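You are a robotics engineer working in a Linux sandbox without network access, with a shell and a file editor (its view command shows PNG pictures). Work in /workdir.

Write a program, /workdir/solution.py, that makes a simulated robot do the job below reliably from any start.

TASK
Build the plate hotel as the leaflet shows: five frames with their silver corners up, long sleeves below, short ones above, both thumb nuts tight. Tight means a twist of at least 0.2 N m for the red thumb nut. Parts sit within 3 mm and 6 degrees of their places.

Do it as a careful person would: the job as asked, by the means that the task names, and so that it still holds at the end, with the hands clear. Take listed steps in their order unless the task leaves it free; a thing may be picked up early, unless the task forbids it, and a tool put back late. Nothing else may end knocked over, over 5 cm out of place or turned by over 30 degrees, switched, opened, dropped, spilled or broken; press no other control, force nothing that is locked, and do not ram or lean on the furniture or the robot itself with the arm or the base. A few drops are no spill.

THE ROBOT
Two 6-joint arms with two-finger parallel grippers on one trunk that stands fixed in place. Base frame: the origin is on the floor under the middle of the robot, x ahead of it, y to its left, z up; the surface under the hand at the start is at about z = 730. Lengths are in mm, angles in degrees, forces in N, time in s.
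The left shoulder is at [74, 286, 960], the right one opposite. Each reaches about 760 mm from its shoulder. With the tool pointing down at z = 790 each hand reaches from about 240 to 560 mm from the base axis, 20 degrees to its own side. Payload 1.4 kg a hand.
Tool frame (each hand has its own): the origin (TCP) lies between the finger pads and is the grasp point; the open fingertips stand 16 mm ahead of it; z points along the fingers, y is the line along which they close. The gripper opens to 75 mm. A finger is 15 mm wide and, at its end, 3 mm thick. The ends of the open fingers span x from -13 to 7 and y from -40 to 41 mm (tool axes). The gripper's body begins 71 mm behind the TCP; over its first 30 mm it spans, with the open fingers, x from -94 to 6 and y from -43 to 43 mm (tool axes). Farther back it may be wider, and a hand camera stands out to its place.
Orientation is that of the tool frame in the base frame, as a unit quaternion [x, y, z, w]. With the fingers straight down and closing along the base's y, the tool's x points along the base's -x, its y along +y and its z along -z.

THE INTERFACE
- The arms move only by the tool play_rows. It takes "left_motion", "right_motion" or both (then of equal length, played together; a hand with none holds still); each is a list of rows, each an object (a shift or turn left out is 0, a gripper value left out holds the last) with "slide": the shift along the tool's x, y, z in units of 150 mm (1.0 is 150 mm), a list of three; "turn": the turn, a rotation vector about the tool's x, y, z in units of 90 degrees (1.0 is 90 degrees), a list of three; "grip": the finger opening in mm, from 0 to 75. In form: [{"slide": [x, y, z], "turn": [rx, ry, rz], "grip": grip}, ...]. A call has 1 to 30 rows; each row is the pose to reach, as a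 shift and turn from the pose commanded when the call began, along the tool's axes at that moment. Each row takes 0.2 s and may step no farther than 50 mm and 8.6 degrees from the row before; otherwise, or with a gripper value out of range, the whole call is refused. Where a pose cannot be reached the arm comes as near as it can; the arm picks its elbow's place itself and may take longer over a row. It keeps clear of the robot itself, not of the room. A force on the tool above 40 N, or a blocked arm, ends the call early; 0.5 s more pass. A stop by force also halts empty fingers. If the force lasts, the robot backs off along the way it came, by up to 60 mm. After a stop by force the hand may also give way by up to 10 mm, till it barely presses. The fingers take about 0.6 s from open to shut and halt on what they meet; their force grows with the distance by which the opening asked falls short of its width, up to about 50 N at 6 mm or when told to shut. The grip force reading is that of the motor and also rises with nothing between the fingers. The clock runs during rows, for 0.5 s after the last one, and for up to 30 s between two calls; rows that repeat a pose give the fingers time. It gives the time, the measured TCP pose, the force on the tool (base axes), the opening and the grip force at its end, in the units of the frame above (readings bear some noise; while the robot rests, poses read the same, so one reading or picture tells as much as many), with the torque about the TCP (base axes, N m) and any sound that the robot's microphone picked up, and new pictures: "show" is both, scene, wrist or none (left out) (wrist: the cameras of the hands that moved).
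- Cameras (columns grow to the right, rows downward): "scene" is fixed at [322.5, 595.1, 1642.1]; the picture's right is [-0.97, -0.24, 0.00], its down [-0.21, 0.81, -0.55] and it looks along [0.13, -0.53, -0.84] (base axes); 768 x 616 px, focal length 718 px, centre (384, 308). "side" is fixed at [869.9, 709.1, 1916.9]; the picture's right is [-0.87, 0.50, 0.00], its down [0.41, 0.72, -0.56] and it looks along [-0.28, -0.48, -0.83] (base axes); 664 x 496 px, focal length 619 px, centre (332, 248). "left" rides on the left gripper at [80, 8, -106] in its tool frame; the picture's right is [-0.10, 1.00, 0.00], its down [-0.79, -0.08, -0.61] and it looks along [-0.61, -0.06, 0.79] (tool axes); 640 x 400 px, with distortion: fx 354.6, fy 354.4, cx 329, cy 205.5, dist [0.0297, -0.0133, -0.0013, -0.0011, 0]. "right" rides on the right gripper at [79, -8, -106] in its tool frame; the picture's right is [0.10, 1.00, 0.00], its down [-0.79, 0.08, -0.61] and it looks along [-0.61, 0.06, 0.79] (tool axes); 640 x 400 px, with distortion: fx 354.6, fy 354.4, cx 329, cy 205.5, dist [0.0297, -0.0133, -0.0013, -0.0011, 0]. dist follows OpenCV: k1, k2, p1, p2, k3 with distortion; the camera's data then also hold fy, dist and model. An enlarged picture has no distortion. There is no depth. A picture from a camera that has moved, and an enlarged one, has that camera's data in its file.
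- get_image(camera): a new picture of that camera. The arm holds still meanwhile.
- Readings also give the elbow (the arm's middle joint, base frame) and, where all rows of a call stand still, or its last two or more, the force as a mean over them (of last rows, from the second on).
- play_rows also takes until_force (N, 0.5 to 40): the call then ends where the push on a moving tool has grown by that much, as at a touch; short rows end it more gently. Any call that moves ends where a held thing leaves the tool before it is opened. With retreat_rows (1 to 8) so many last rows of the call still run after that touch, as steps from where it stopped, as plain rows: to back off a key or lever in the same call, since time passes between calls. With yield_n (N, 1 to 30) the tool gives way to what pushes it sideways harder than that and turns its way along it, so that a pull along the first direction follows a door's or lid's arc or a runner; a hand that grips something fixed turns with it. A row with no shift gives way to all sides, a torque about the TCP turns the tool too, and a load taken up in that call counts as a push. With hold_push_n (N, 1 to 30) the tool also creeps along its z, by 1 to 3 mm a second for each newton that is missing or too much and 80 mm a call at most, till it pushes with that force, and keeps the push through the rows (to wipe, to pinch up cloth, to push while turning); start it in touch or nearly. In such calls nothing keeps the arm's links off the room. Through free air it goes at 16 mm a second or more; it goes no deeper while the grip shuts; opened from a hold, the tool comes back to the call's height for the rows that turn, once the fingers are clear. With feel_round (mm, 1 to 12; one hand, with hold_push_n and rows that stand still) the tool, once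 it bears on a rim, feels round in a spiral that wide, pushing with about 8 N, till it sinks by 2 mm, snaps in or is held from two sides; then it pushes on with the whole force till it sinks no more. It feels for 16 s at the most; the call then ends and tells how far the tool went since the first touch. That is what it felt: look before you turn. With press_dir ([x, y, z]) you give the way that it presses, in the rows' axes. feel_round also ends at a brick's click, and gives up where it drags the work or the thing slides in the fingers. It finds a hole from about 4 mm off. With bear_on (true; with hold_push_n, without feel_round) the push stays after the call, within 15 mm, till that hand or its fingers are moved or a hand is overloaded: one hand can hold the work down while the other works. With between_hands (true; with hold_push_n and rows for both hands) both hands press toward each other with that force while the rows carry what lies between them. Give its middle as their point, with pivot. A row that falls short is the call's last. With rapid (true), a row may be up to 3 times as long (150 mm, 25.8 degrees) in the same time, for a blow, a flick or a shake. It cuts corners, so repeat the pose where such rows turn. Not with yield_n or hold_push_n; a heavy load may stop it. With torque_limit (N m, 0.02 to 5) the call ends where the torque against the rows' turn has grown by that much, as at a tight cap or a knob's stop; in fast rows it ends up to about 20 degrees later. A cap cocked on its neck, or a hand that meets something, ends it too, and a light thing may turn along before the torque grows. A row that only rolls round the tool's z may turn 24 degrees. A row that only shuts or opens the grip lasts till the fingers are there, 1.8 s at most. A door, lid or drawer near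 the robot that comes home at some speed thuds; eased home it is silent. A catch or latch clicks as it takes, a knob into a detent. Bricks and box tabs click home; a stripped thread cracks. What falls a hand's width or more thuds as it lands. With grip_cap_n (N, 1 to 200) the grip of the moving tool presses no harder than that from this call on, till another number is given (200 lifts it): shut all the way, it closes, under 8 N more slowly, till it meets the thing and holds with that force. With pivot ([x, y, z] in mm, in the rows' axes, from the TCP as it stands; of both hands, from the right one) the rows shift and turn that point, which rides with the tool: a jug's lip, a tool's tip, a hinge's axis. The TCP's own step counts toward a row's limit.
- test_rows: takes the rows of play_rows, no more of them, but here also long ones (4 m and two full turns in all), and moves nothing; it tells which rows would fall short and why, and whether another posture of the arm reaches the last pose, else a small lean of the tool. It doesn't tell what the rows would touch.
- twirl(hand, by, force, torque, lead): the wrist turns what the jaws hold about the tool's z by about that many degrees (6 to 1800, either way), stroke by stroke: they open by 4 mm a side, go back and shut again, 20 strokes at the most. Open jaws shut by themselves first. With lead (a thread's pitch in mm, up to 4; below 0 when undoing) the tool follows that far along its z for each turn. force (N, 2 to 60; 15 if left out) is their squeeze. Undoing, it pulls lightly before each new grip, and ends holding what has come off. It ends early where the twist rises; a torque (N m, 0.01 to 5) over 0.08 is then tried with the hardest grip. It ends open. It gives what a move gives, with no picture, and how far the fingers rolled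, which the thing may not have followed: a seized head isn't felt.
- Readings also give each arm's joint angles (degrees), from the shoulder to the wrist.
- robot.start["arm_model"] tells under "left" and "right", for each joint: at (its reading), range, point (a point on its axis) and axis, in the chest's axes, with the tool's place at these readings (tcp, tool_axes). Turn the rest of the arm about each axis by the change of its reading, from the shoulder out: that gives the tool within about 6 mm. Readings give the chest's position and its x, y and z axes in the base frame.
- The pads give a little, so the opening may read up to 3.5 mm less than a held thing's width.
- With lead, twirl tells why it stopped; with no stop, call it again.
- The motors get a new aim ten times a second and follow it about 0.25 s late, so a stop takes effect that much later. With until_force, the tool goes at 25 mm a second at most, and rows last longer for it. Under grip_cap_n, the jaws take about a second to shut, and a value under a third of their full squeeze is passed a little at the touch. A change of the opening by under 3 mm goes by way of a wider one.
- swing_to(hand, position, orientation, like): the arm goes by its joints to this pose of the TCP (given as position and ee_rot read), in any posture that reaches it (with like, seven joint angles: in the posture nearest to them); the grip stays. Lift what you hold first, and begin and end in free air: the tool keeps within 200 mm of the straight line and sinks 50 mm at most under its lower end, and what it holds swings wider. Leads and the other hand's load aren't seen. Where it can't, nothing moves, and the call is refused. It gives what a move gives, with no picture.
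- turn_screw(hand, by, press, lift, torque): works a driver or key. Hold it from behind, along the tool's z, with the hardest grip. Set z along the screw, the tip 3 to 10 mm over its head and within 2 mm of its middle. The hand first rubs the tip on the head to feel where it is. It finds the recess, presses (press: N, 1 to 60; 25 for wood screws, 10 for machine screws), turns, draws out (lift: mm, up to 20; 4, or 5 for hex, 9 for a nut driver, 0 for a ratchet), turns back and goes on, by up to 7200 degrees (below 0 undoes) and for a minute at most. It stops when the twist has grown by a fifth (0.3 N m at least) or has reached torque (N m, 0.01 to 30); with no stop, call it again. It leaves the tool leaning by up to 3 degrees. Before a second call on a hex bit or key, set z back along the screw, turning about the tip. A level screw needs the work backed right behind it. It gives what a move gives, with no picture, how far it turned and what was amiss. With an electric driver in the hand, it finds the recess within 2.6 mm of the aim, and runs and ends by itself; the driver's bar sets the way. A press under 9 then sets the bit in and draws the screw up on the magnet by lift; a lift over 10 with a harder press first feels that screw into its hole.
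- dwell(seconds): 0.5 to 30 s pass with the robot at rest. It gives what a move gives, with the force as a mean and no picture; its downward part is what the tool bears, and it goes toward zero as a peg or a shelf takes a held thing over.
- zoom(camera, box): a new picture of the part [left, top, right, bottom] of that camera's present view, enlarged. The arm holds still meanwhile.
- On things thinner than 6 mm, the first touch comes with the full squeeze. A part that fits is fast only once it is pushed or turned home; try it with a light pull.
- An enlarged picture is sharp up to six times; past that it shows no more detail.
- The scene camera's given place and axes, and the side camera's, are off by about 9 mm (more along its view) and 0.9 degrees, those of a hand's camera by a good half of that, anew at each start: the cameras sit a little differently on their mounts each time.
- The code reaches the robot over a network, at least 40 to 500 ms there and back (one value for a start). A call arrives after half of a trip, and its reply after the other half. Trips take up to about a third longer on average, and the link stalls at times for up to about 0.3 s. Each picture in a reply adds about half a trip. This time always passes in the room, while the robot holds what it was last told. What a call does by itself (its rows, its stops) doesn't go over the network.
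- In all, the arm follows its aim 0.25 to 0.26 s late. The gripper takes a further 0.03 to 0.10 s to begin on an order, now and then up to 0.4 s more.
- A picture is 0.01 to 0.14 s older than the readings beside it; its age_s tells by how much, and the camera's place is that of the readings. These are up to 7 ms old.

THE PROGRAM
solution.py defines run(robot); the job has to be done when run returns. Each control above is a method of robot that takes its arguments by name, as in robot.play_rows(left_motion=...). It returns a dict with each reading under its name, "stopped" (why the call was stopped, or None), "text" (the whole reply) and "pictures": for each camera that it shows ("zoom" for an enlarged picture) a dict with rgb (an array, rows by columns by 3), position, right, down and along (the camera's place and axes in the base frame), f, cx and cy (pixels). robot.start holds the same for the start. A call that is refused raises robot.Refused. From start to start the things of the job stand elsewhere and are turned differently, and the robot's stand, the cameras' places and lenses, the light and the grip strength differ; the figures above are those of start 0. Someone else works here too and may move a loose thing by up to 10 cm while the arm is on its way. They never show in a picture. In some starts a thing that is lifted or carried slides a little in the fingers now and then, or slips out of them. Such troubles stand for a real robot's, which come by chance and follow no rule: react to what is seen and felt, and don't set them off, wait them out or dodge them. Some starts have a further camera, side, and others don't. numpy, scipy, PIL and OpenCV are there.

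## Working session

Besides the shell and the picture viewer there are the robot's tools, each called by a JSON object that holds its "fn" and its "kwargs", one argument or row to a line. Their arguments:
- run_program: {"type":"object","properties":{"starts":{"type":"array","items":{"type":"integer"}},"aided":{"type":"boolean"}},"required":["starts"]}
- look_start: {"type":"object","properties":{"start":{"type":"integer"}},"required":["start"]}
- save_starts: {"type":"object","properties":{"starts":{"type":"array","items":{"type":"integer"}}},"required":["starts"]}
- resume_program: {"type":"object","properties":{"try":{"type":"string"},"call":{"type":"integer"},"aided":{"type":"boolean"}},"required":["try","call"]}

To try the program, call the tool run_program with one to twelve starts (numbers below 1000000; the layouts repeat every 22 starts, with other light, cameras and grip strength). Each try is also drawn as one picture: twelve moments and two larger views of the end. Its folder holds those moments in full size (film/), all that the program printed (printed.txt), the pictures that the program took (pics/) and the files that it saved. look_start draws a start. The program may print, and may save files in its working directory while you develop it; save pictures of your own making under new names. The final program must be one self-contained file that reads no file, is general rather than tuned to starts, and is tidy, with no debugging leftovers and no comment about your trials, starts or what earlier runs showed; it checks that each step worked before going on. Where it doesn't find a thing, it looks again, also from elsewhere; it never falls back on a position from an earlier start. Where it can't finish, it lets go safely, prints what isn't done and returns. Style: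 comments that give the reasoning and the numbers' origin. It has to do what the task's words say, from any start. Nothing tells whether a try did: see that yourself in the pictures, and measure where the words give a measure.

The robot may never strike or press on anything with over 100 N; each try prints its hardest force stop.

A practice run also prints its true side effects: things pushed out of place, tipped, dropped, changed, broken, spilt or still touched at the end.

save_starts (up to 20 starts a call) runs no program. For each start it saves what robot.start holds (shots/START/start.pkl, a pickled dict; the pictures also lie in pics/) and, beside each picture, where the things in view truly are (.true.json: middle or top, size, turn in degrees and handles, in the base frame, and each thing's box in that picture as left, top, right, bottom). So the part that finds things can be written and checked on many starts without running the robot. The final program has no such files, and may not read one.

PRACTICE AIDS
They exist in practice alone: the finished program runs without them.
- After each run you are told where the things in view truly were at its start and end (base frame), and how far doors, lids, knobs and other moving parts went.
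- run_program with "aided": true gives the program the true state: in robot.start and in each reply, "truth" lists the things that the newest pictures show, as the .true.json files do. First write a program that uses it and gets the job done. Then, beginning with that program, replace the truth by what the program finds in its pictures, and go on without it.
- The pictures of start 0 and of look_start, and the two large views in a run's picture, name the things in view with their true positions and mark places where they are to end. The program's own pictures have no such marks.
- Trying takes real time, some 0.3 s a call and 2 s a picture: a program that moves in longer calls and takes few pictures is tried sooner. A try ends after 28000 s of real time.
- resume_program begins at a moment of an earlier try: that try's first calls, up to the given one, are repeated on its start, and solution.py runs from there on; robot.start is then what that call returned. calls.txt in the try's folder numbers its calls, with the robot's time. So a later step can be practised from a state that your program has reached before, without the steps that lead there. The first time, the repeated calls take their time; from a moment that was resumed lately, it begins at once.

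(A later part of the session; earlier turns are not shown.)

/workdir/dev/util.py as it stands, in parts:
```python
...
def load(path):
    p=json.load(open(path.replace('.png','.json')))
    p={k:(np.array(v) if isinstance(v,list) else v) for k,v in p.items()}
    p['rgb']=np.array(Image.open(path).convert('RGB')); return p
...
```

```bash
cd /workdir; ls dev runs; cat dev/lib0.py
```

```text
dev:
a1.py
a2.py
a3.py
a4.py
a5.py
a6.py
cal20.pkl
cal26.pkl
cal4.pkl
e1.py
e2.py
e3.py
e4.py
kin.py
lib0.py
m1.png
m2.png
m3.png
m4.png
mont.py
util.py
vis0.py

runs:
003_start1
004_start4
005_start4
006_start4
007_start26
007_start4
008_start20
008_start26
008_start4
import time, pickle, os
import numpy as np
from scipy.spatial.transform import Rotation as Rot
np.set_printoptions(precision=2,suppress=True,linewidth=200)
def rv(v): return Rot.from_rotvec(v).as_matrix()
def lg(R): return Rot.from_matrix(R).as_rotvec()
def Rz(a): return rv([0,0,np.radians(a)])
def Ry(a): return rv([0,np.radians(a),0])
def Rx(a): return rv([np.radians(a),0,0])
DOWN=np.diag([-1.,1,-1])
class Kin:
    def __init__(s,start,side):
        m=start['arm_model'][side]; k=[0,1,3,4,5,6]
        A=np.array(start['chest axes']).T; c=np.array(start['chest position'])
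        s.q0=np.radians(np.array(m['at'])[k]); s.lim=np.radians(np.array(m['range'])[k])
        s.pt=np.array(m['point'])[k]@A.T+c; s.ax=np.array(m['axis'])[k]@A.T
        s.ax/=np.linalg.norm(s.ax,axis=1)[:,None]
        s.p0=A@np.array(m['tcp'])+c; s.R0=Rot.from_matrix(A@np.array(m['tool_axes']).T).as_matrix()
    def fk(s,q,full=False):
        R=np.eye(3);t=np.zeros(3);P=[];A=[]
        for i in range(6):
            P.append(R@s.pt[i]+t);A.append(R@s.ax[i])
            Ri=rv(s.ax[i]*(q[i]-s.q0[i])); t=t+R@(s.pt[i]-Ri@s.pt[i]); R=R@Ri
        p=R@s.p0+t
        return (p,R@s.R0,np.array(P),np.array(A)) if full else (p,R@s.R0)
    def jac(s,q):
        p,R,P,A=s.fk(q,True)
        return np.vstack([np.cross(A,p-P).T,A.T])
    def ik(s,p,R,q):
        q=q.copy()
        for _ in range(30):
            pp,RR=s.fk(q); e=np.r_[p-pp,200*lg(R@RR.T)]
            if np.linalg.norm(e)<1e-3: break
            J=s.jac(q); J[3:]*=200
            dq=np.linalg.solve(J.T@J+4*np.eye(6),J.T@e); q+=dq*min(1,.4/np.abs(dq).max())
        return q
def pose(r,side): return np.array(r[side+'_position']),Rot.from_quat(r[side+'_ee_rot']).as_matrix()
def joints(r,side): return np.radians(np.array(r[side+'_joint angles'])[[0,1,3,4,5,6]])
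def aim(side,p,tilt=0,roll=0,yaw=None):
    b=np.array([60,300 if side=='left' else -300])
    if yaw is None: yaw=np.degrees(np.arctan2(p[1]-b[1],p[0]-b[0]))
    return np.array(p,float),Rz(yaw)@Ry(-tilt)@DOWN@Rz(roll)
class Arm:
    def __init__(s,robot,side,start=None):
        s.robot=robot;s.side=side;s.r=robot.start
        s.K=Kin(start or robot.start,side); s.cp,s.cR=pose(s.r,side)
    def swing(s,p,R):
        s.r=s.robot.swing_to(hand=s.side,position=[float(x) for x in p],orientation=[float(x) for x in Rot.from_matrix(R).as_quat()])
        s.cp,s.cR=np.array(p,float),R
        return s.r
    def go(s,p,R=None,grip=None,step=40,astep=8,hold=0,**kw):
        R=s.cR if R is None else R
        d=s.cR.T@(p-s.cp); w=lg(s.cR.T@R)
        n=int(max(1,np.ceil(np.linalg.norm(d)/step),np.ceil(np.degrees(np.linalg.norm(w))/astep)))
        if n+hold>30:
            s.go((s.cp+p)/2,s.cR@rv(w/2),grip,step,astep,0,**kw); return s.go(p,R,grip,step,astep,hold,**kw)
        rows=[{'slide':list(map(float,d*min(k,n)/n/150)),'turn':list(map(float,w*min(k,n)/n/(np.pi/2)))} for k in range(1,n+hold+1)]
        if grip is not None:
            for x in rows: x['grip']=grip
        s.r=s.robot.play_rows(**{s.side+'_motion':rows},**kw)
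        s.cp,s.cR=np.array(p,float),R
        return s.r
    def show(s,tag=''):
        p,R=pose(s.r,s.side); q=s.K.ik(p,R,joints(s.r,s.side)); qc=s.K.ik(s.cp,s.cR,q)
        print(tag,'t=%.1f'%s.r['t'],'p',p,'err',p-s.cp,'rot',np.degrees(lg(R@s.cR.T)),'q',np.degrees(q).round(0),'dq',np.degrees(q-qc),'F',s.r[s.side+'_ft_force'],s.r[s.side+'_wrist_torque'],s.r['stopped'] or '')
def proj(p,X):
    X=np.asarray(X,float)-p['position']; z=X@p['along']
    return np.stack([p['cx']+p['f']*(X@p['right'])/z,p['cy']+p['f']*(X@p['down'])/z],-1)
CAMP={'left':np.array([80,8,-106.]),'right':np.array([79,-8,-106.])}
def campose(r,side):
    p,R=pose(r,side)
    s=1 if side=='left' else -1
    A=np.array([[-.1*s,.995,0],[-.786,-.079*s,-.612],[-.609,-.061*s,.791]])
    return dict(position=p+R@CAMP[side],right=R@A[0],down=R@A[1],along=R@A[2],f=354.6,cx=329,cy=205.5)
def zoomat(robot,cam,P,X,half):
    u,v=proj(P,X); W,H=(640,400) if cam in('left','right') else P['rgb'].shape[1::-1]
    hw=half;hh=half*H/W
    u=min(max(u,hw),W-hw);v=min(max(v,hh),H-hh)
    return robot.zoom(camera=cam,box=[int(u-hw),int(v-hh),int(u+hw),int(v+hh)])
```

```bash
cd /workdir; cat dev/vis0.py; cat dev/util.py; cat dev/mont.py
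```

```text
import numpy as np, cv2
from scipy.spatial.transform import Rotation as Rot
def rot(v): return cv2.Rodrigues(np.asarray(v,float))[0]
def log(R): return Rot.from_matrix(R).as_rotvec()
def pose(p,R=None):
    T=np.eye(4);T[:3,3]=p
    if R is not None:T[:3,:3]=R
    return T
def flat(x,y,yaw,z=730): return pose([x,y,z],rot([0,0,np.radians(yaw)]))
def apply(T,X): return np.asarray(X)@T[:3,:3].T+T[:3,3]
def inv(T): return pose(-T[:3,:3].T@T[:3,3],T[:3,:3].T)
def twist(x): return pose(x[:3],rot(x[3:]))
def untwist(T): return np.r_[T[:3,3],log(T[:3,:3])]
class View:
    def __init__(s,p):
        s.rgb=p['rgb'];s.f=np.array([p['f'],p.get('fy',p['f'])]);s.c=np.array([p['cx'],p['cy']])-.5
        s.dist=p.get('dist')
        s.T=pose(p['position'],Rot.from_matrix(np.array([p['right'],p['down'],p['along']]).T).as_matrix())
        s.grey=cv2.GaussianBlur(s.rgb.astype(np.float32).mean(2),(0,0),.6)
    def px(s,X):
        u=X[...,:2]/np.maximum(X[...,2:],1)
        if s.dist is not None:
            k1,k2,p1,p2,_=s.dist;x,y=u[...,0],u[...,1];r=np.minimum(x*x+y*y,2);g=1+k1*r+k2*r*r
            u=np.stack([x*g+2*p1*x*y+p2*(r+2*x*x),y*g+p1*(r+2*y*y)+2*p2*x*y],-1)
        return u*s.f+s.c
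def sample(im,uv): 
    sh=uv.shape[:-1];uv=uv.astype(np.float32).reshape(-1,sh[-1],2)
    return cv2.remap(im,uv[...,0],uv[...,1],cv2.INTER_LINEAR,borderMode=cv2.BORDER_REPLICATE).reshape(sh)
class Solid:
    def __init__(s,boxes,step=4):
        s.T=np.array([b[0] for b in boxes]);s.half=np.array([b[1] for b in boxes],float);s.dark=np.array([b[2] for b in boxes])
        X,A,B=[],[],[]
        for T,h,dark in boxes:
            if not dark: continue
            for k in range(3):
                i,j=(k+1)%3,(k+2)%3
                if h[k]<8: continue
                for t in np.linspace(-h[k]+dark,h[k]-dark,int(2*h[k]/step)):
                    for a in(-1,1):
                        for b in(-1,1):
                            x=np.zeros(3);x[[k,i,j]]=t,a*h[i],b*h[j]
                            X.append(apply(T,x));A.append(a*T[:3,i]);B.append(b*T[:3,j])
        s.X,s.A,s.B=map(np.array,(X,A,B))
    def hits(s,C,X):
        o=np.einsum('bij,bi->bj',s.T[:,:3,:3],C-s.T[:,:3,3]);d=np.einsum('bij,ni->nbj',s.T[:,:3,:3],X-C)+1e-9
        a,b=(-s.half-o)/d,(s.half-o)/d
        return np.minimum(a,b).max(2)<np.maximum(a,b).min(2)
    def outline(s,C):
        v=s.X-C;k=(s.A*v).sum(1)*(s.B*v).sum(1)<0
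        X,A,B,v=s.X[k],s.A[k],s.B[k],v[k];t=np.cross(A,B);o=np.cross(t,v);o/=np.linalg.norm(o,axis=1)[:,None]
        o*=np.sign((o*(A+B)).sum(1))[:,None]
        k=~s.hits(C,X+.3*o).any(1)&~s.hits(C,X+2*o).any(1)&~s.hits(C,X-1.5*o)[:,~s.dark.astype(bool)].any(1)
        s.crisp=((A[:,2]>.9)&((A*v).sum(1)<0)|(B[:,2]>.9)&((B*v).sum(1)<0))[k]
        return X[k],t[k],o[k]
def box(x0,x1,y0,y1,z0,z1,dark=4): return (pose([(x0+x1)/2,(y0+y1)/2,(z0+z1)/2]),[abs(x1-x0)/2,abs(y1-y0)/2,abs(z1-z0)/2],dark)
def frame_boxes():
    b=[]
    for s in(-1,1):
        b+=[box(-68,68,31*s,47*s,6,12),box(52*s,68*s,-47,47,6,12),box(68*s,99*s,-15.5,15.5,0,12,3)]
        for u in(-1,1): b+=[box(54*s,68*s,44*u,47*u,12,18,0),box(65*s,68*s,33*u,47*u,12,18,0)]
    return b
def base_boxes(t=12): return [box(-102,102,-52,52,0,t,8),box(80,88,-4,4,t,214,0),box(-88,-80,-4,4,t,214,0)]
def placed(T,boxes): return [(T@b[0],b[1],b[2]) for b in boxes]
def edges(V,S,T,free=None):
    X,t,o=S.outline(inv(T)[:3,3]);Y=apply(T,X);uv=V.px(Y)
    d=V.px(Y+t@T[:3,:3].T*.5)-uv;n=np.stack([-d[:,1],d[:,0]],1);n/=np.linalg.norm(n,axis=1)[:,None]+1e-9
    n*=np.sign((n*(V.px(Y+o@T[:3,:3].T)-uv)).sum(1))[:,None]
    H,W=V.grey.shape;k=(Y[:,2]>20)&(uv>3).all(1)&(uv<[W-4,H-4]).all(1)
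    if free is not None: k[k]=free[uv[k,1].astype(int),uv[k,0].astype(int)]
    V.crisp=S.crisp[k]
    return X[k],uv[k],n[k]
def search(V,uv,n,reach):
    s=np.arange(-reach-1,reach+1.01,.5);P=sample(V.grey,uv[:,None]+s[None,:,None]*n[:,None])
    G=P[:,2:]-P[:,:-2];G=np.where(V.crisp[:,None],G,G*80/(10+P[:,1:-1]));Q=G/(30+P[:,:-2])*np.exp(-.5*(s[1:-1]/(reach+1))**2)
    i=Q[:,1:-1].argmax(1)+1;r=np.arange(len(i))
    for _ in range(2): i=np.clip(i+(G[r,i+1]>G[r,i])-(G[r,i-1]>G[r,i]).astype(int),1,G.shape[1]-2)
    a,b,c=G[r,i-1],G[r,i],G[r,i+1]
    return s[1:-1][i]+.5*np.clip(.5*(a-c)/np.minimum(a-2*b+c,-1e-3),-1,1),b
def fit(V,S,T,free=None,reaches=(8,6,4,3,2,2),prior=(30,30,30,.2,.2,.2)):
    T0=T;bias=0
    for reach in reaches:
        X,uv,n=edges(V,S,T,free)
        if len(X)<8: return None
        d,g=search(V,uv,n,reach);goal=uv+d[:,None]*n;ok=g>6
        for it in range(3):
            uv=V.px(apply(T,X));r=((goal-uv)*n).sum(1)
            J=np.stack([((V.px(apply(T@twist(e*h),X))-uv)*n).sum(1)/h for e,h in zip(np.eye(6),[.1]*3+[1e-3]*3)],1)
            r=r-bias;J=np.c_[J,np.ones(len(r))]
            w=ok*np.where(V.crisp,1,.15)/(1+(r/(reach*(.3,.2,.15)[it]))**2)/.5**2
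            H=J.T@(w[:,None]*J);P=np.diag(1/np.r_[prior,.3]**2)
            x=np.linalg.solve(H+P,J.T@(w*r)-P@np.r_[untwist(inv(T0)@T),bias]);T=T@twist(x[:6]);bias+=x[6]
    H=H[:6,:6]-np.outer(H[6,:6],H[6,:6])/(H[6,6]+P[6,6])
    good=ok&(abs(r)<.8)
    return dict(T=T,bias=bias,H=H,n=len(X),good=good.mean(),rms=np.sqrt((r[good]**2).mean()) if good.any() else 9,uv=uv,ok=good,r=r,X=X,nrm=n)
def coarse(V,S,T,free=None,span=44):
    X,uv,n=edges(V,S,T,free)
    g=np.log(cv2.GaussianBlur(V.grey,(0,0),2.5)+30);gy,gx=np.gradient(g);gx=np.clip(gx,-.08,.08);gy=np.clip(gy,-.08,.08)
    if free is not None: gx=gx*free;gy=gy*free
    k=np.linspace(0,len(X)-1,min(150,len(X))).astype(int);X,n=X[k],n[k]
    a=np.arange(-span,span+1,3)/V.f[0];best=(-1e9,)
    Y=apply(T,X)
    for rz in np.radians(np.arange(-6,6.1,1.5)):
        Rs=Rot.from_rotvec([(i,j,rz) for i in a for j in a]).as_matrix()
        uv=V.px(np.einsum('kij,nj->kni',Rs,Y))
        sc=(sample(gx,uv)*n[:,0]+sample(gy,uv)*n[:,1]).mean(1);i=sc.argmax()
        if sc[i]>best[0]: best=(sc[i],Rs[i])
    return pose([0,0,0],best[1])@T,best[0]
import json, numpy as np, cv2, pickle
from PIL import Image
def load(path):
    p=json.load(open(path.replace('.png','.json')))
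    p={k:(np.array(v) if isinstance(v,list) else v) for k,v in p.items()}
    p['rgb']=np.array(Image.open(path).convert('RGB')); return p
def proj(p,X):
    X=np.asarray(X,float)-p['position']; z=X@p['along']
    x=(X@p['right'])/z;y=(X@p['down'])/z
    if p.get('dist') is not None:
        k1,k2,p1,p2,k3=p['dist'];r=x*x+y*y;g=1+k1*r+k2*r*r
        x,y=x*g+2*p1*x*y+p2*(r+2*x*x),y*g+p1*(r+2*y*y)+2*p2*x*y
    return np.stack([p['cx']+p['f']*x,p['cy']+p.get('fy',p['f'])*y],-1)
def back(p,uv,z):
    d=p['along']+p['right']*(uv[0]-p['cx'])/p['f']+p['down']*(uv[1]-p['cy'])/p['f']
    return p['position']+d*(z-p['position'][2])/d[2]
def plots(grid,path,w=290,h=200):
    """grid[row][col] = list of (x,y) series"""
    M=np.full((len(grid)*h,max(map(len,grid))*w,3),255,np.uint8);cols=[(0,0,200),(220,0,0),(0,150,0),(200,120,0),(150,0,150),(0,150,150)]
    for i,row in enumerate(grid):
        for j,ser in enumerate(row):
            xs=np.concatenate([s[0] for s in ser]);ys=np.concatenate([s[1] for s in ser])
            x0,x1,y0,y1=xs.min(),xs.max()+1e-9,ys.min(),ys.max()+1e-9
            f=lambda x,y:(int(j*w+42+(x-x0)/(x1-x0)*(w-50)),int(i*h+h-18-(y-y0)/(y1-y0)*(h-26)))
            cv2.rectangle(M,f(x0,y0),f(x1,y1),(200,200,200))
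            if y0<0<y1: cv2.line(M,f(x0,0),f(x1,0),(200,200,200))
            for k,s in enumerate(ser):
                P=[f(a,b) for a,b in zip(s[0],s[1])]
                if len(s)<3: cv2.polylines(M,[np.array(P)],False,cols[k%6],1,cv2.LINE_AA)
                for p in P: cv2.circle(M,p,2,cols[k%6],-1)
            for t,p in (('%.2f'%y1,(j*w,i*h+14)),('%.2f'%y0,(j*w,i*h+h-18)),('%.1f'%x0,(j*w+40,i*h+h-4)),('%.1f'%x1,(j*w+w-45,i*h+h-4))): cv2.putText(M,t,p,0,.38,(0,0,0),1,cv2.LINE_AA)
    Image.fromarray(M).save(path)
import sys
from PIL import Image, ImageDraw
def mont(paths,out,cols=3,scale=1.0,labels=None):
    ims=[Image.open(p).convert('RGB') for p in paths]
    w=int(max(i.width for i in ims)*scale);h=int(max(i.height for i in ims)*scale)
    rows=(len(ims)+cols-1)//cols
    M=Image.new('RGB',(w*cols,h*rows))
    for k,i in enumerate(ims):
        i=i.resize((int(i.width*scale),int(i.height*scale)),Image.LANCZOS)
        ImageDraw.Draw(i).text((3,3),labels[k] if labels else paths[k][-30:],fill=(255,0,0))
        M.paste(i,(w*(k%cols),h*(k//cols)))
    M.save(out)
if __name__=='__main__':
    mont(sys.argv[4:],sys.argv[1],int(sys.argv[2]),float(sys.argv[3]))
```

View /workdir/start0/pics/000_scene.png

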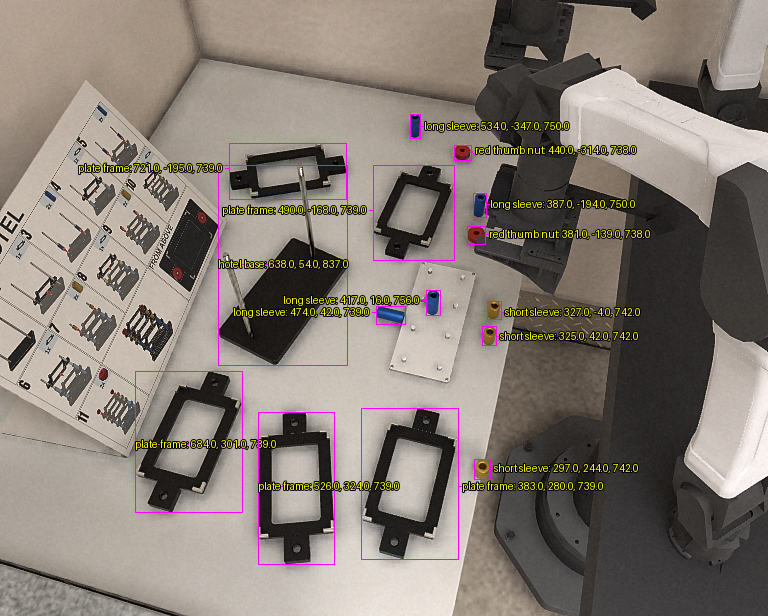

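```bash
cd /workdir; cat dev/kin.py; cat dev/a6.py; cat dev/e4.py; python3 -c "
import pickle
s=pickle.load(open('shots/9/start.pkl','rb'))
print(s['text'][:1500]); print(s['arm_model']); print({k:v for k,v in s['pictures']['left'].items() if k!='rgb'})
"
```

```text
import numpy as np, pickle
from scipy.spatial.transform import Rotation as Rot
d=pickle.load(open('/workdir/shots/0/start.pkl','rb'))
def rv(v): return Rot.from_rotvec(v).as_matrix()
class Kin:
    def __init__(s,start,side):
        m=start['arm_model'][side]; k=[0,1,3,4,5,6]
        A=np.array(start['chest axes']).T; c=np.array(start['chest position'])
        s.q0=np.radians(np.array(m['at'])[k]); s.lim=np.radians(np.array(m['range'])[k])
        s.pt=np.array(m['point'])[k]@A.T+c; s.ax=np.array(m['axis'])[k]@A.T
        s.ax/=np.linalg.norm(s.ax,axis=1)[:,None]
        s.p0=A@np.array(m['tcp'])+c; s.R0=Rot.from_matrix(A@np.array(m['tool_axes']).T).as_matrix()
    def fk(s,q,full=False):
        R=np.eye(3);t=np.zeros(3);P=[];A=[]
        for i in range(6):
            P.append(R@s.pt[i]+t);A.append(R@s.ax[i])
            Ri=rv(s.ax[i]*(q[i]-s.q0[i])); t=t+R@(s.pt[i]-Ri@s.pt[i]); R=R@Ri
        p=R@s.p0+t
        return (p,R@s.R0,np.array(P),np.array(A)) if full else (p,R@s.R0)
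if __name__=='__main__':
    np.set_printoptions(precision=1,suppress=True)
    for st in (0,1,2):
      d=pickle.load(open(f'/workdir/shots/{st}/start.pkl','rb'))
      print(d['chest position'],d['chest axes'])
      for side in ('left','right'):
        K=Kin(d,side)
        for q in ([0,0,90,0,90,0],[0,90,175,0,90,0]):
            p,R,P,A=K.fk(np.radians(q),True)
            print(side,q,p,np.round(R.T,3).tolist(),P.round(1).tolist(),A.round(2).tolist())
        print(K.fk(K.q0)[0],d[side+'_position'])
import sys;sys.path.insert(0,'/workdir/dev')
import lib0,pickle
from vis0 import *
from scipy.optimize import least_squares
np.set_printoptions(precision=2,suppress=True,linewidth=200)
def grav(K,q):
    p,R,P,A=K.fk(q,True)
    com=[((P[1]+P[2])/2,1.2,1),((P[2]+P[3])/2,1.0,2),((P[3]+P[4])/2,.45,3),((P[4]+P[5])/2,.4,4),(p+R@[-40,0,-85],.65,5)]
    return np.array([sum(np.cross(c-P[j],[0,0,-9.81*m])@A[j]/1000 for c,m,l in com if l>=j) for j in range(6)])
for S in (4,26,20):
    K=lib0.Kin(pickle.load(open(f'shots/{S}/start.pkl','rb')),'left');out=pickle.load(open(f'dev/cal{S}.pkl','rb'));D=[]
    for tag,cp,cR,r,r0,Tr,Tf,H,good in out:
        p,R=lib0.pose(r,'left');q=K.ik(p,R,lib0.joints(r,'left'));qc=K.ik(cp,cR,q)
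        if tag=='ramp' and len(D)>8: continue
        Cv=np.linalg.inv(H/9+1e-6*np.eye(6));Ad=np.eye(6)
        # H is for twists of the world in the camera: express in the camera
        Rr,t=Tf[:3,:3],Tf[:3,3];tx=np.cross(np.eye(3),t);Ad=np.block([[Rr,tx@Rr],[0*Rr,Rr]])
        Cv=Ad@Cv@Ad.T+np.diag([.3**2]*3+[.001**2]*3)
        D.append((q,qc,inv(pose(p,R))@Tr,Tf,np.linalg.cholesky(np.linalg.inv(Cv)).T,grav(K,q)))
    he=D[0][2]
    for name,mask in (('offsets',[1]*6+[1]*6+[0]*18),('+flex',[1]*18+[0]*12),('+lash',[1]*24+[0]*6),('+glash',[1]*30)):
        mask=np.array(mask)
        def err(x):
            x=x*mask;E=[]
            for q,qc,_,Tf,Wt,g in D:
                qt=q+np.radians(x[:6]+x[12:18]*g+x[18:24]*np.tanh(np.degrees(qc-q)/.2)+x[24:30]*np.tanh(g/.1))
                Tc=pose(*K.fk(qt))@he@twist(np.r_[x[6:9],np.radians(x[9:12])])
                E.append(untwist(Tf@Tc))
            return np.array(E)
        f=lambda x:np.r_[np.concatenate([d[4]@e for d,e in zip(D,err(x))]),x/np.r_[[3]*6,[3]*3,[.4]*3,[.5]*6,[.3]*12]]
        s=least_squares(f,np.zeros(30),loss='soft_l1');E=err(s.x)
        tcp=E[:,:3]+np.cross(E[:,3:],[0,0,133])
        print(S,name,'cost %.0f'%s.cost,'tcp rms',tcp.std(0),'rot rms',np.degrees(E[:,3:].std(0)),'\n    ',(s.x*mask)[:mask.sum()])
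    print(np.array([d[5] for d in D]).mean(0),np.array([d[5] for d in D]).std(0))
def run(robot):
    L=Arm(robot,'left')
    log=[]
    def rec(tag):
        r=robot.dwell(seconds=.5);p=robot.get_image(camera='left')
        log.append((tag,L.cp,L.cR,r,L.r,p['pictures']['left']))
    L.swing(*aim('left',[330,300,950]))
    L.go(*aim('left',[430,280,900],10))
    q0=L.K.ik(L.cp,L.cR,joints(L.r,'left'))
    amp=np.radians([.8,3,3,4,1.5,3])
    for s in list(np.linspace(0,1,6))+list(np.linspace(1,-1,13))[1:]+list(np.linspace(-1,1,13))[1:]:
        L.go(*L.K.fk(q0+amp*s));rec('ramp')
    rng=np.random.default_rng(1)
    for k in range(26):
        p=np.array([rng.uniform(340,520),rng.uniform(120,340),rng.uniform(830,960)])
        tilt=rng.uniform(0,1)*15+(p[0]-340)/180*12
        pp,R=aim('left',p,tilt,0,rng.uniform(-25,25))
        R=R@Rx(rng.uniform(-15,15))@Rz(rng.uniform(-30,30))
        L.go(pp,R);rec('rand')
    pickle.dump(log,open('log.pkl','wb'))
t: 0.0
left_position: [307.0, 123.1, 954.3]
left_ee_rot: [0.007, 1.0, -0.003, -0.004]
left_ft_force: [0.6, 0.6, 0.3]
left_wrist_torque: [0.02, 0.0, 0.0]
left_opening: 75.0
left_gripper_force: 0.1
left_joint angles: [31.1, 15.4, 0.0, 93.0, 71.8, 89.4, 30.3]
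left_elbow: [137.0, 252.9, 1214.1]
right_position: [329.5, -216.0, 953.5]
right_ee_rot: [-0.001, 1.0, 0.005, -0.002]
right_ft_force: [-0.2, -0.9, 0.3]
right_wrist_torque: [0.05, 0.01, 0.04]
right_opening: 75.0
right_gripper_force: 0.1
right_joint angles: [14.8, 11.8, 0.0, 97.6, 70.7, 89.5, 14.5]
right_elbow: [131.1, -281.1, 1217.9]
chest position: [-0.1, 0.1, 960.0]
chest axes: [[1.0, -0.0004, 0.0], [0.0004, 1.0, 0.0], [0.0, 0.0, 1.0]]
{'left': {'at': [31.07, 15.43, 0.0, 92.98, 71.83, 89.37, 30.28], 'range': [[-148.0, 173.0], [-88.0, 118.0], [0.0, 0.0], [2.0, 175.0], [-88.0, 88.0], [2.0, 178.0], [-118.0, 118.0]], 'point': [[60.0, 300.0, -40.9], [77.1, 289.7, 0.0], [77.1, 289.7, 0.0], [137.3, 253.4, 254.5], [352.6, 123.7, 234.0], [386.2, 103.5, 159.9], [352.1, 123.6, 124.7]], 'axis': [[0.0, 0.0, -1.0], [0.516, 0.8566, 0.0], [0.0, 0.0, 0.0], [0.516, 0.8566, 0.0], [0.516, 0.8566, 0.0], [0.8566, -0.516, -0.0041], [0.0092, 0.0072, 0.9999]], 'slides': [False, False, False, False, False, False, False], 'tcp': [306.9, 123.2, -5.8], 'tool_axes': [[-0.9999, 0.0137, 0.0091], [0.0136, 0.9999, -0.0074], [-0.0092, -0.0072, -0.9999]]}, 'right': {'at': [14.78, 11.81, 0.0, 97.58, 70.7, 89.46, 14.54], 'range': [[-148.0, 173.0], [-88.0, 118.0], [0.0, 0.0], [2.0, 175.0], [-88.0, 88.0], [2.0, 178.0], [-118.0, 118.0]], 'point': [[60.0, -300.0, -40.9], [79.3, -294.9, 0.0], [79.3, -294.9, 0.0], [131.6, -281.1, 258.4], [374.3, -217.1, 233.7], [412.4, -207.0, 159.6], [374.1, -216.8, 124.4]], 'axis': [[0.0, 0.0, 1.0], [-0.2551, 0.9669, 0.0], [0.0, 0.0, 0.0], [-0.2551, 0.9669, 0.0], [-0.2551, 0.9669, 0.0], [-0.9669, -0.2551, 0.0014], [-0.0038, 0.0088, -1.0]], 'slides': [False, False, False, False, False, False, False], 'tcp': [329.6, -215.8, -6.4], 'tool_axes': [[-1.0, -0.0042, 0.0037], [-0.0042, 1.0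, 0.0088], [-0.0038, 0.0088, -1.0]]}}
{'position': array([ 228.1,  132.3, 1061.5]), 'right': array([ 0.1109,  0.9937, -0.0086]), 'down': array([ 0.7912, -0.0831,  0.6058]), 'along': array([ 0.6013, -0.074 , -0.7956]), 'f': 354.6, 'cx': 329.0, 'cy': 205.5, 'fy': 354.4, 'dist': array([ 0.0297, -0.0133, -0.0013, -0.0011,  0.    ]), 'model': 'radial', 'age_s': 0.04}
```

```bash
cd /workdir; cat > dev/k1.py <<'EOF'
import numpy as np,pickle,glob
from scipy.spatial.transform import Rotation as Rot
from scipy.optimize import least_squares
np.set_printoptions(precision=2,suppress=True,linewidth=200)
def R(ax,a): return Rot.from_euler(ax,a).as_matrix()
RC=np.array([[0,0,1],[0,1,0],[-1,0,0.]])
def fk(q,s,g):
    A=R('z',q[0]);p=np.array([60,300*s,0])+A@[g[0],0,0]
    B=A@R('y',q[1]);p=p+B@[0,0,g[1]];B=B@R('y',q[2]);p=p+B@[g[2],0,g[3]];B=B@R('y',q[3]);p=p+B@[g[4],0,0]
    B=B@R('z',-q[4]);p=p+B@[0,0,g[8]];B=B@R('x',q[5])@RC
    return p+B@[g[5],g[7],g[6]],B
def q_of(j,s): 
    q=np.radians(np.array(j)[[0,1,3,4,5,6]]-[0,0,90,0,90,0]);q[[0,4,5]]*=-s;return q
D=[]
for f in glob.glob('runs/008*/log.pkl'):
    for l in pickle.load(open(f,'rb')): D.append((l[3],'left'))
for k in range(40):
    r=pickle.load(open(f'shots/{k}/start.pkl','rb'));r.pop('pictures');D+=[(r,'left'),(r,'right')]
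def err(g):
    E=[]
    for r,side in D:
        s=1 if side=='left' else -1
        p,B=fk(q_of(r[side+'_joint angles'],s),s,g);C=np.array(r['chest axes']).T
        E.append(np.r_[C@p+r['chest position']-r[side+'_position'],np.degrees(Rot.from_matrix(C@B@Rot.from_quat(r[side+'_ee_rot']).as_matrix().T).as_rotvec())])
    return np.array(E)
g0=np.array([20,264,245,60,74,44,166.3,0,0])
print(err(g0).mean(0),err(g0).std(0))
s=least_squares(lambda g:np.r_[err(g)[:,:3].ravel(),(g-g0)*.3],g0);print(s.x,err(s.x).mean(0),err(s.x).std(0),abs(err(s.x)).max(0))
print(np.array([r['chest position'] for r,_ in D]).std(0),np.array([r['chest axes'] for r,_ in D]).std(0).ravel()*1000)
print(D[0][0]['text'])
EOF
python3 dev/k1.py
```

```text
[-0.02  0.02  0.08  0.   -0.01 -0.  ] [0.24 0.24 0.26 0.06 0.06 0.06]
[ 20.05 263.95 245.19  60.14  73.94  43.99 166.41  -0.02  -0.27] [-0.    0.    0.    0.   -0.01 -0.  ] [0.24 0.24 0.25 0.06 0.06 0.06] [0.7  0.7  0.72 0.18 0.16 0.2 ]
[0.07 0.08 0.08] [0.   0.19 0.   0.19 0.   0.   0.   0.   0.  ]
t: 4.7
left_position: [425.5, 283.3, 901.0]
left_ee_rot: [0.028, 0.996, -0.002, 0.083]
left_ft_force: [-1.0, 0.3, 0.3]
left_mean force: [-1.44, 0.49, -0.16]
left_wrist_torque: [0.02, 0.01, -0.01]
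left_opening: 75.1
left_gripper_force: 0.0
left_joint angles: [2.7, 23.2, 0.0, 93.7, 53.6, 90.0, -0.5]
left_elbow: [183.8, 294.1, 1203.0]
right_position: [307.1, -246.8, 1010.2]
right_ee_rot: [-0.003, 1.0, 0.005, -0.002]
right_ft_force: [-0.7, 0.8, -0.3]
right_mean force: [0.13, 0.06, 0.19]
right_wrist_torque: [0.0, 0.03, 0.03]
right_opening: 75.1
right_gripper_force: 0.2
right_joint angles: [10.0, 5.6, 0.0, 91.9, 82.7, 89.4, 9.8]
right_elbow: [105.1, -291.9, 1223.0]
chest position: [0.0, 0.1, 960.1]
chest axes: [[1.0, 0.0, 0.0], [0.0, 1.0, 0.0], [0.0, 0.0, 1.0]]
```

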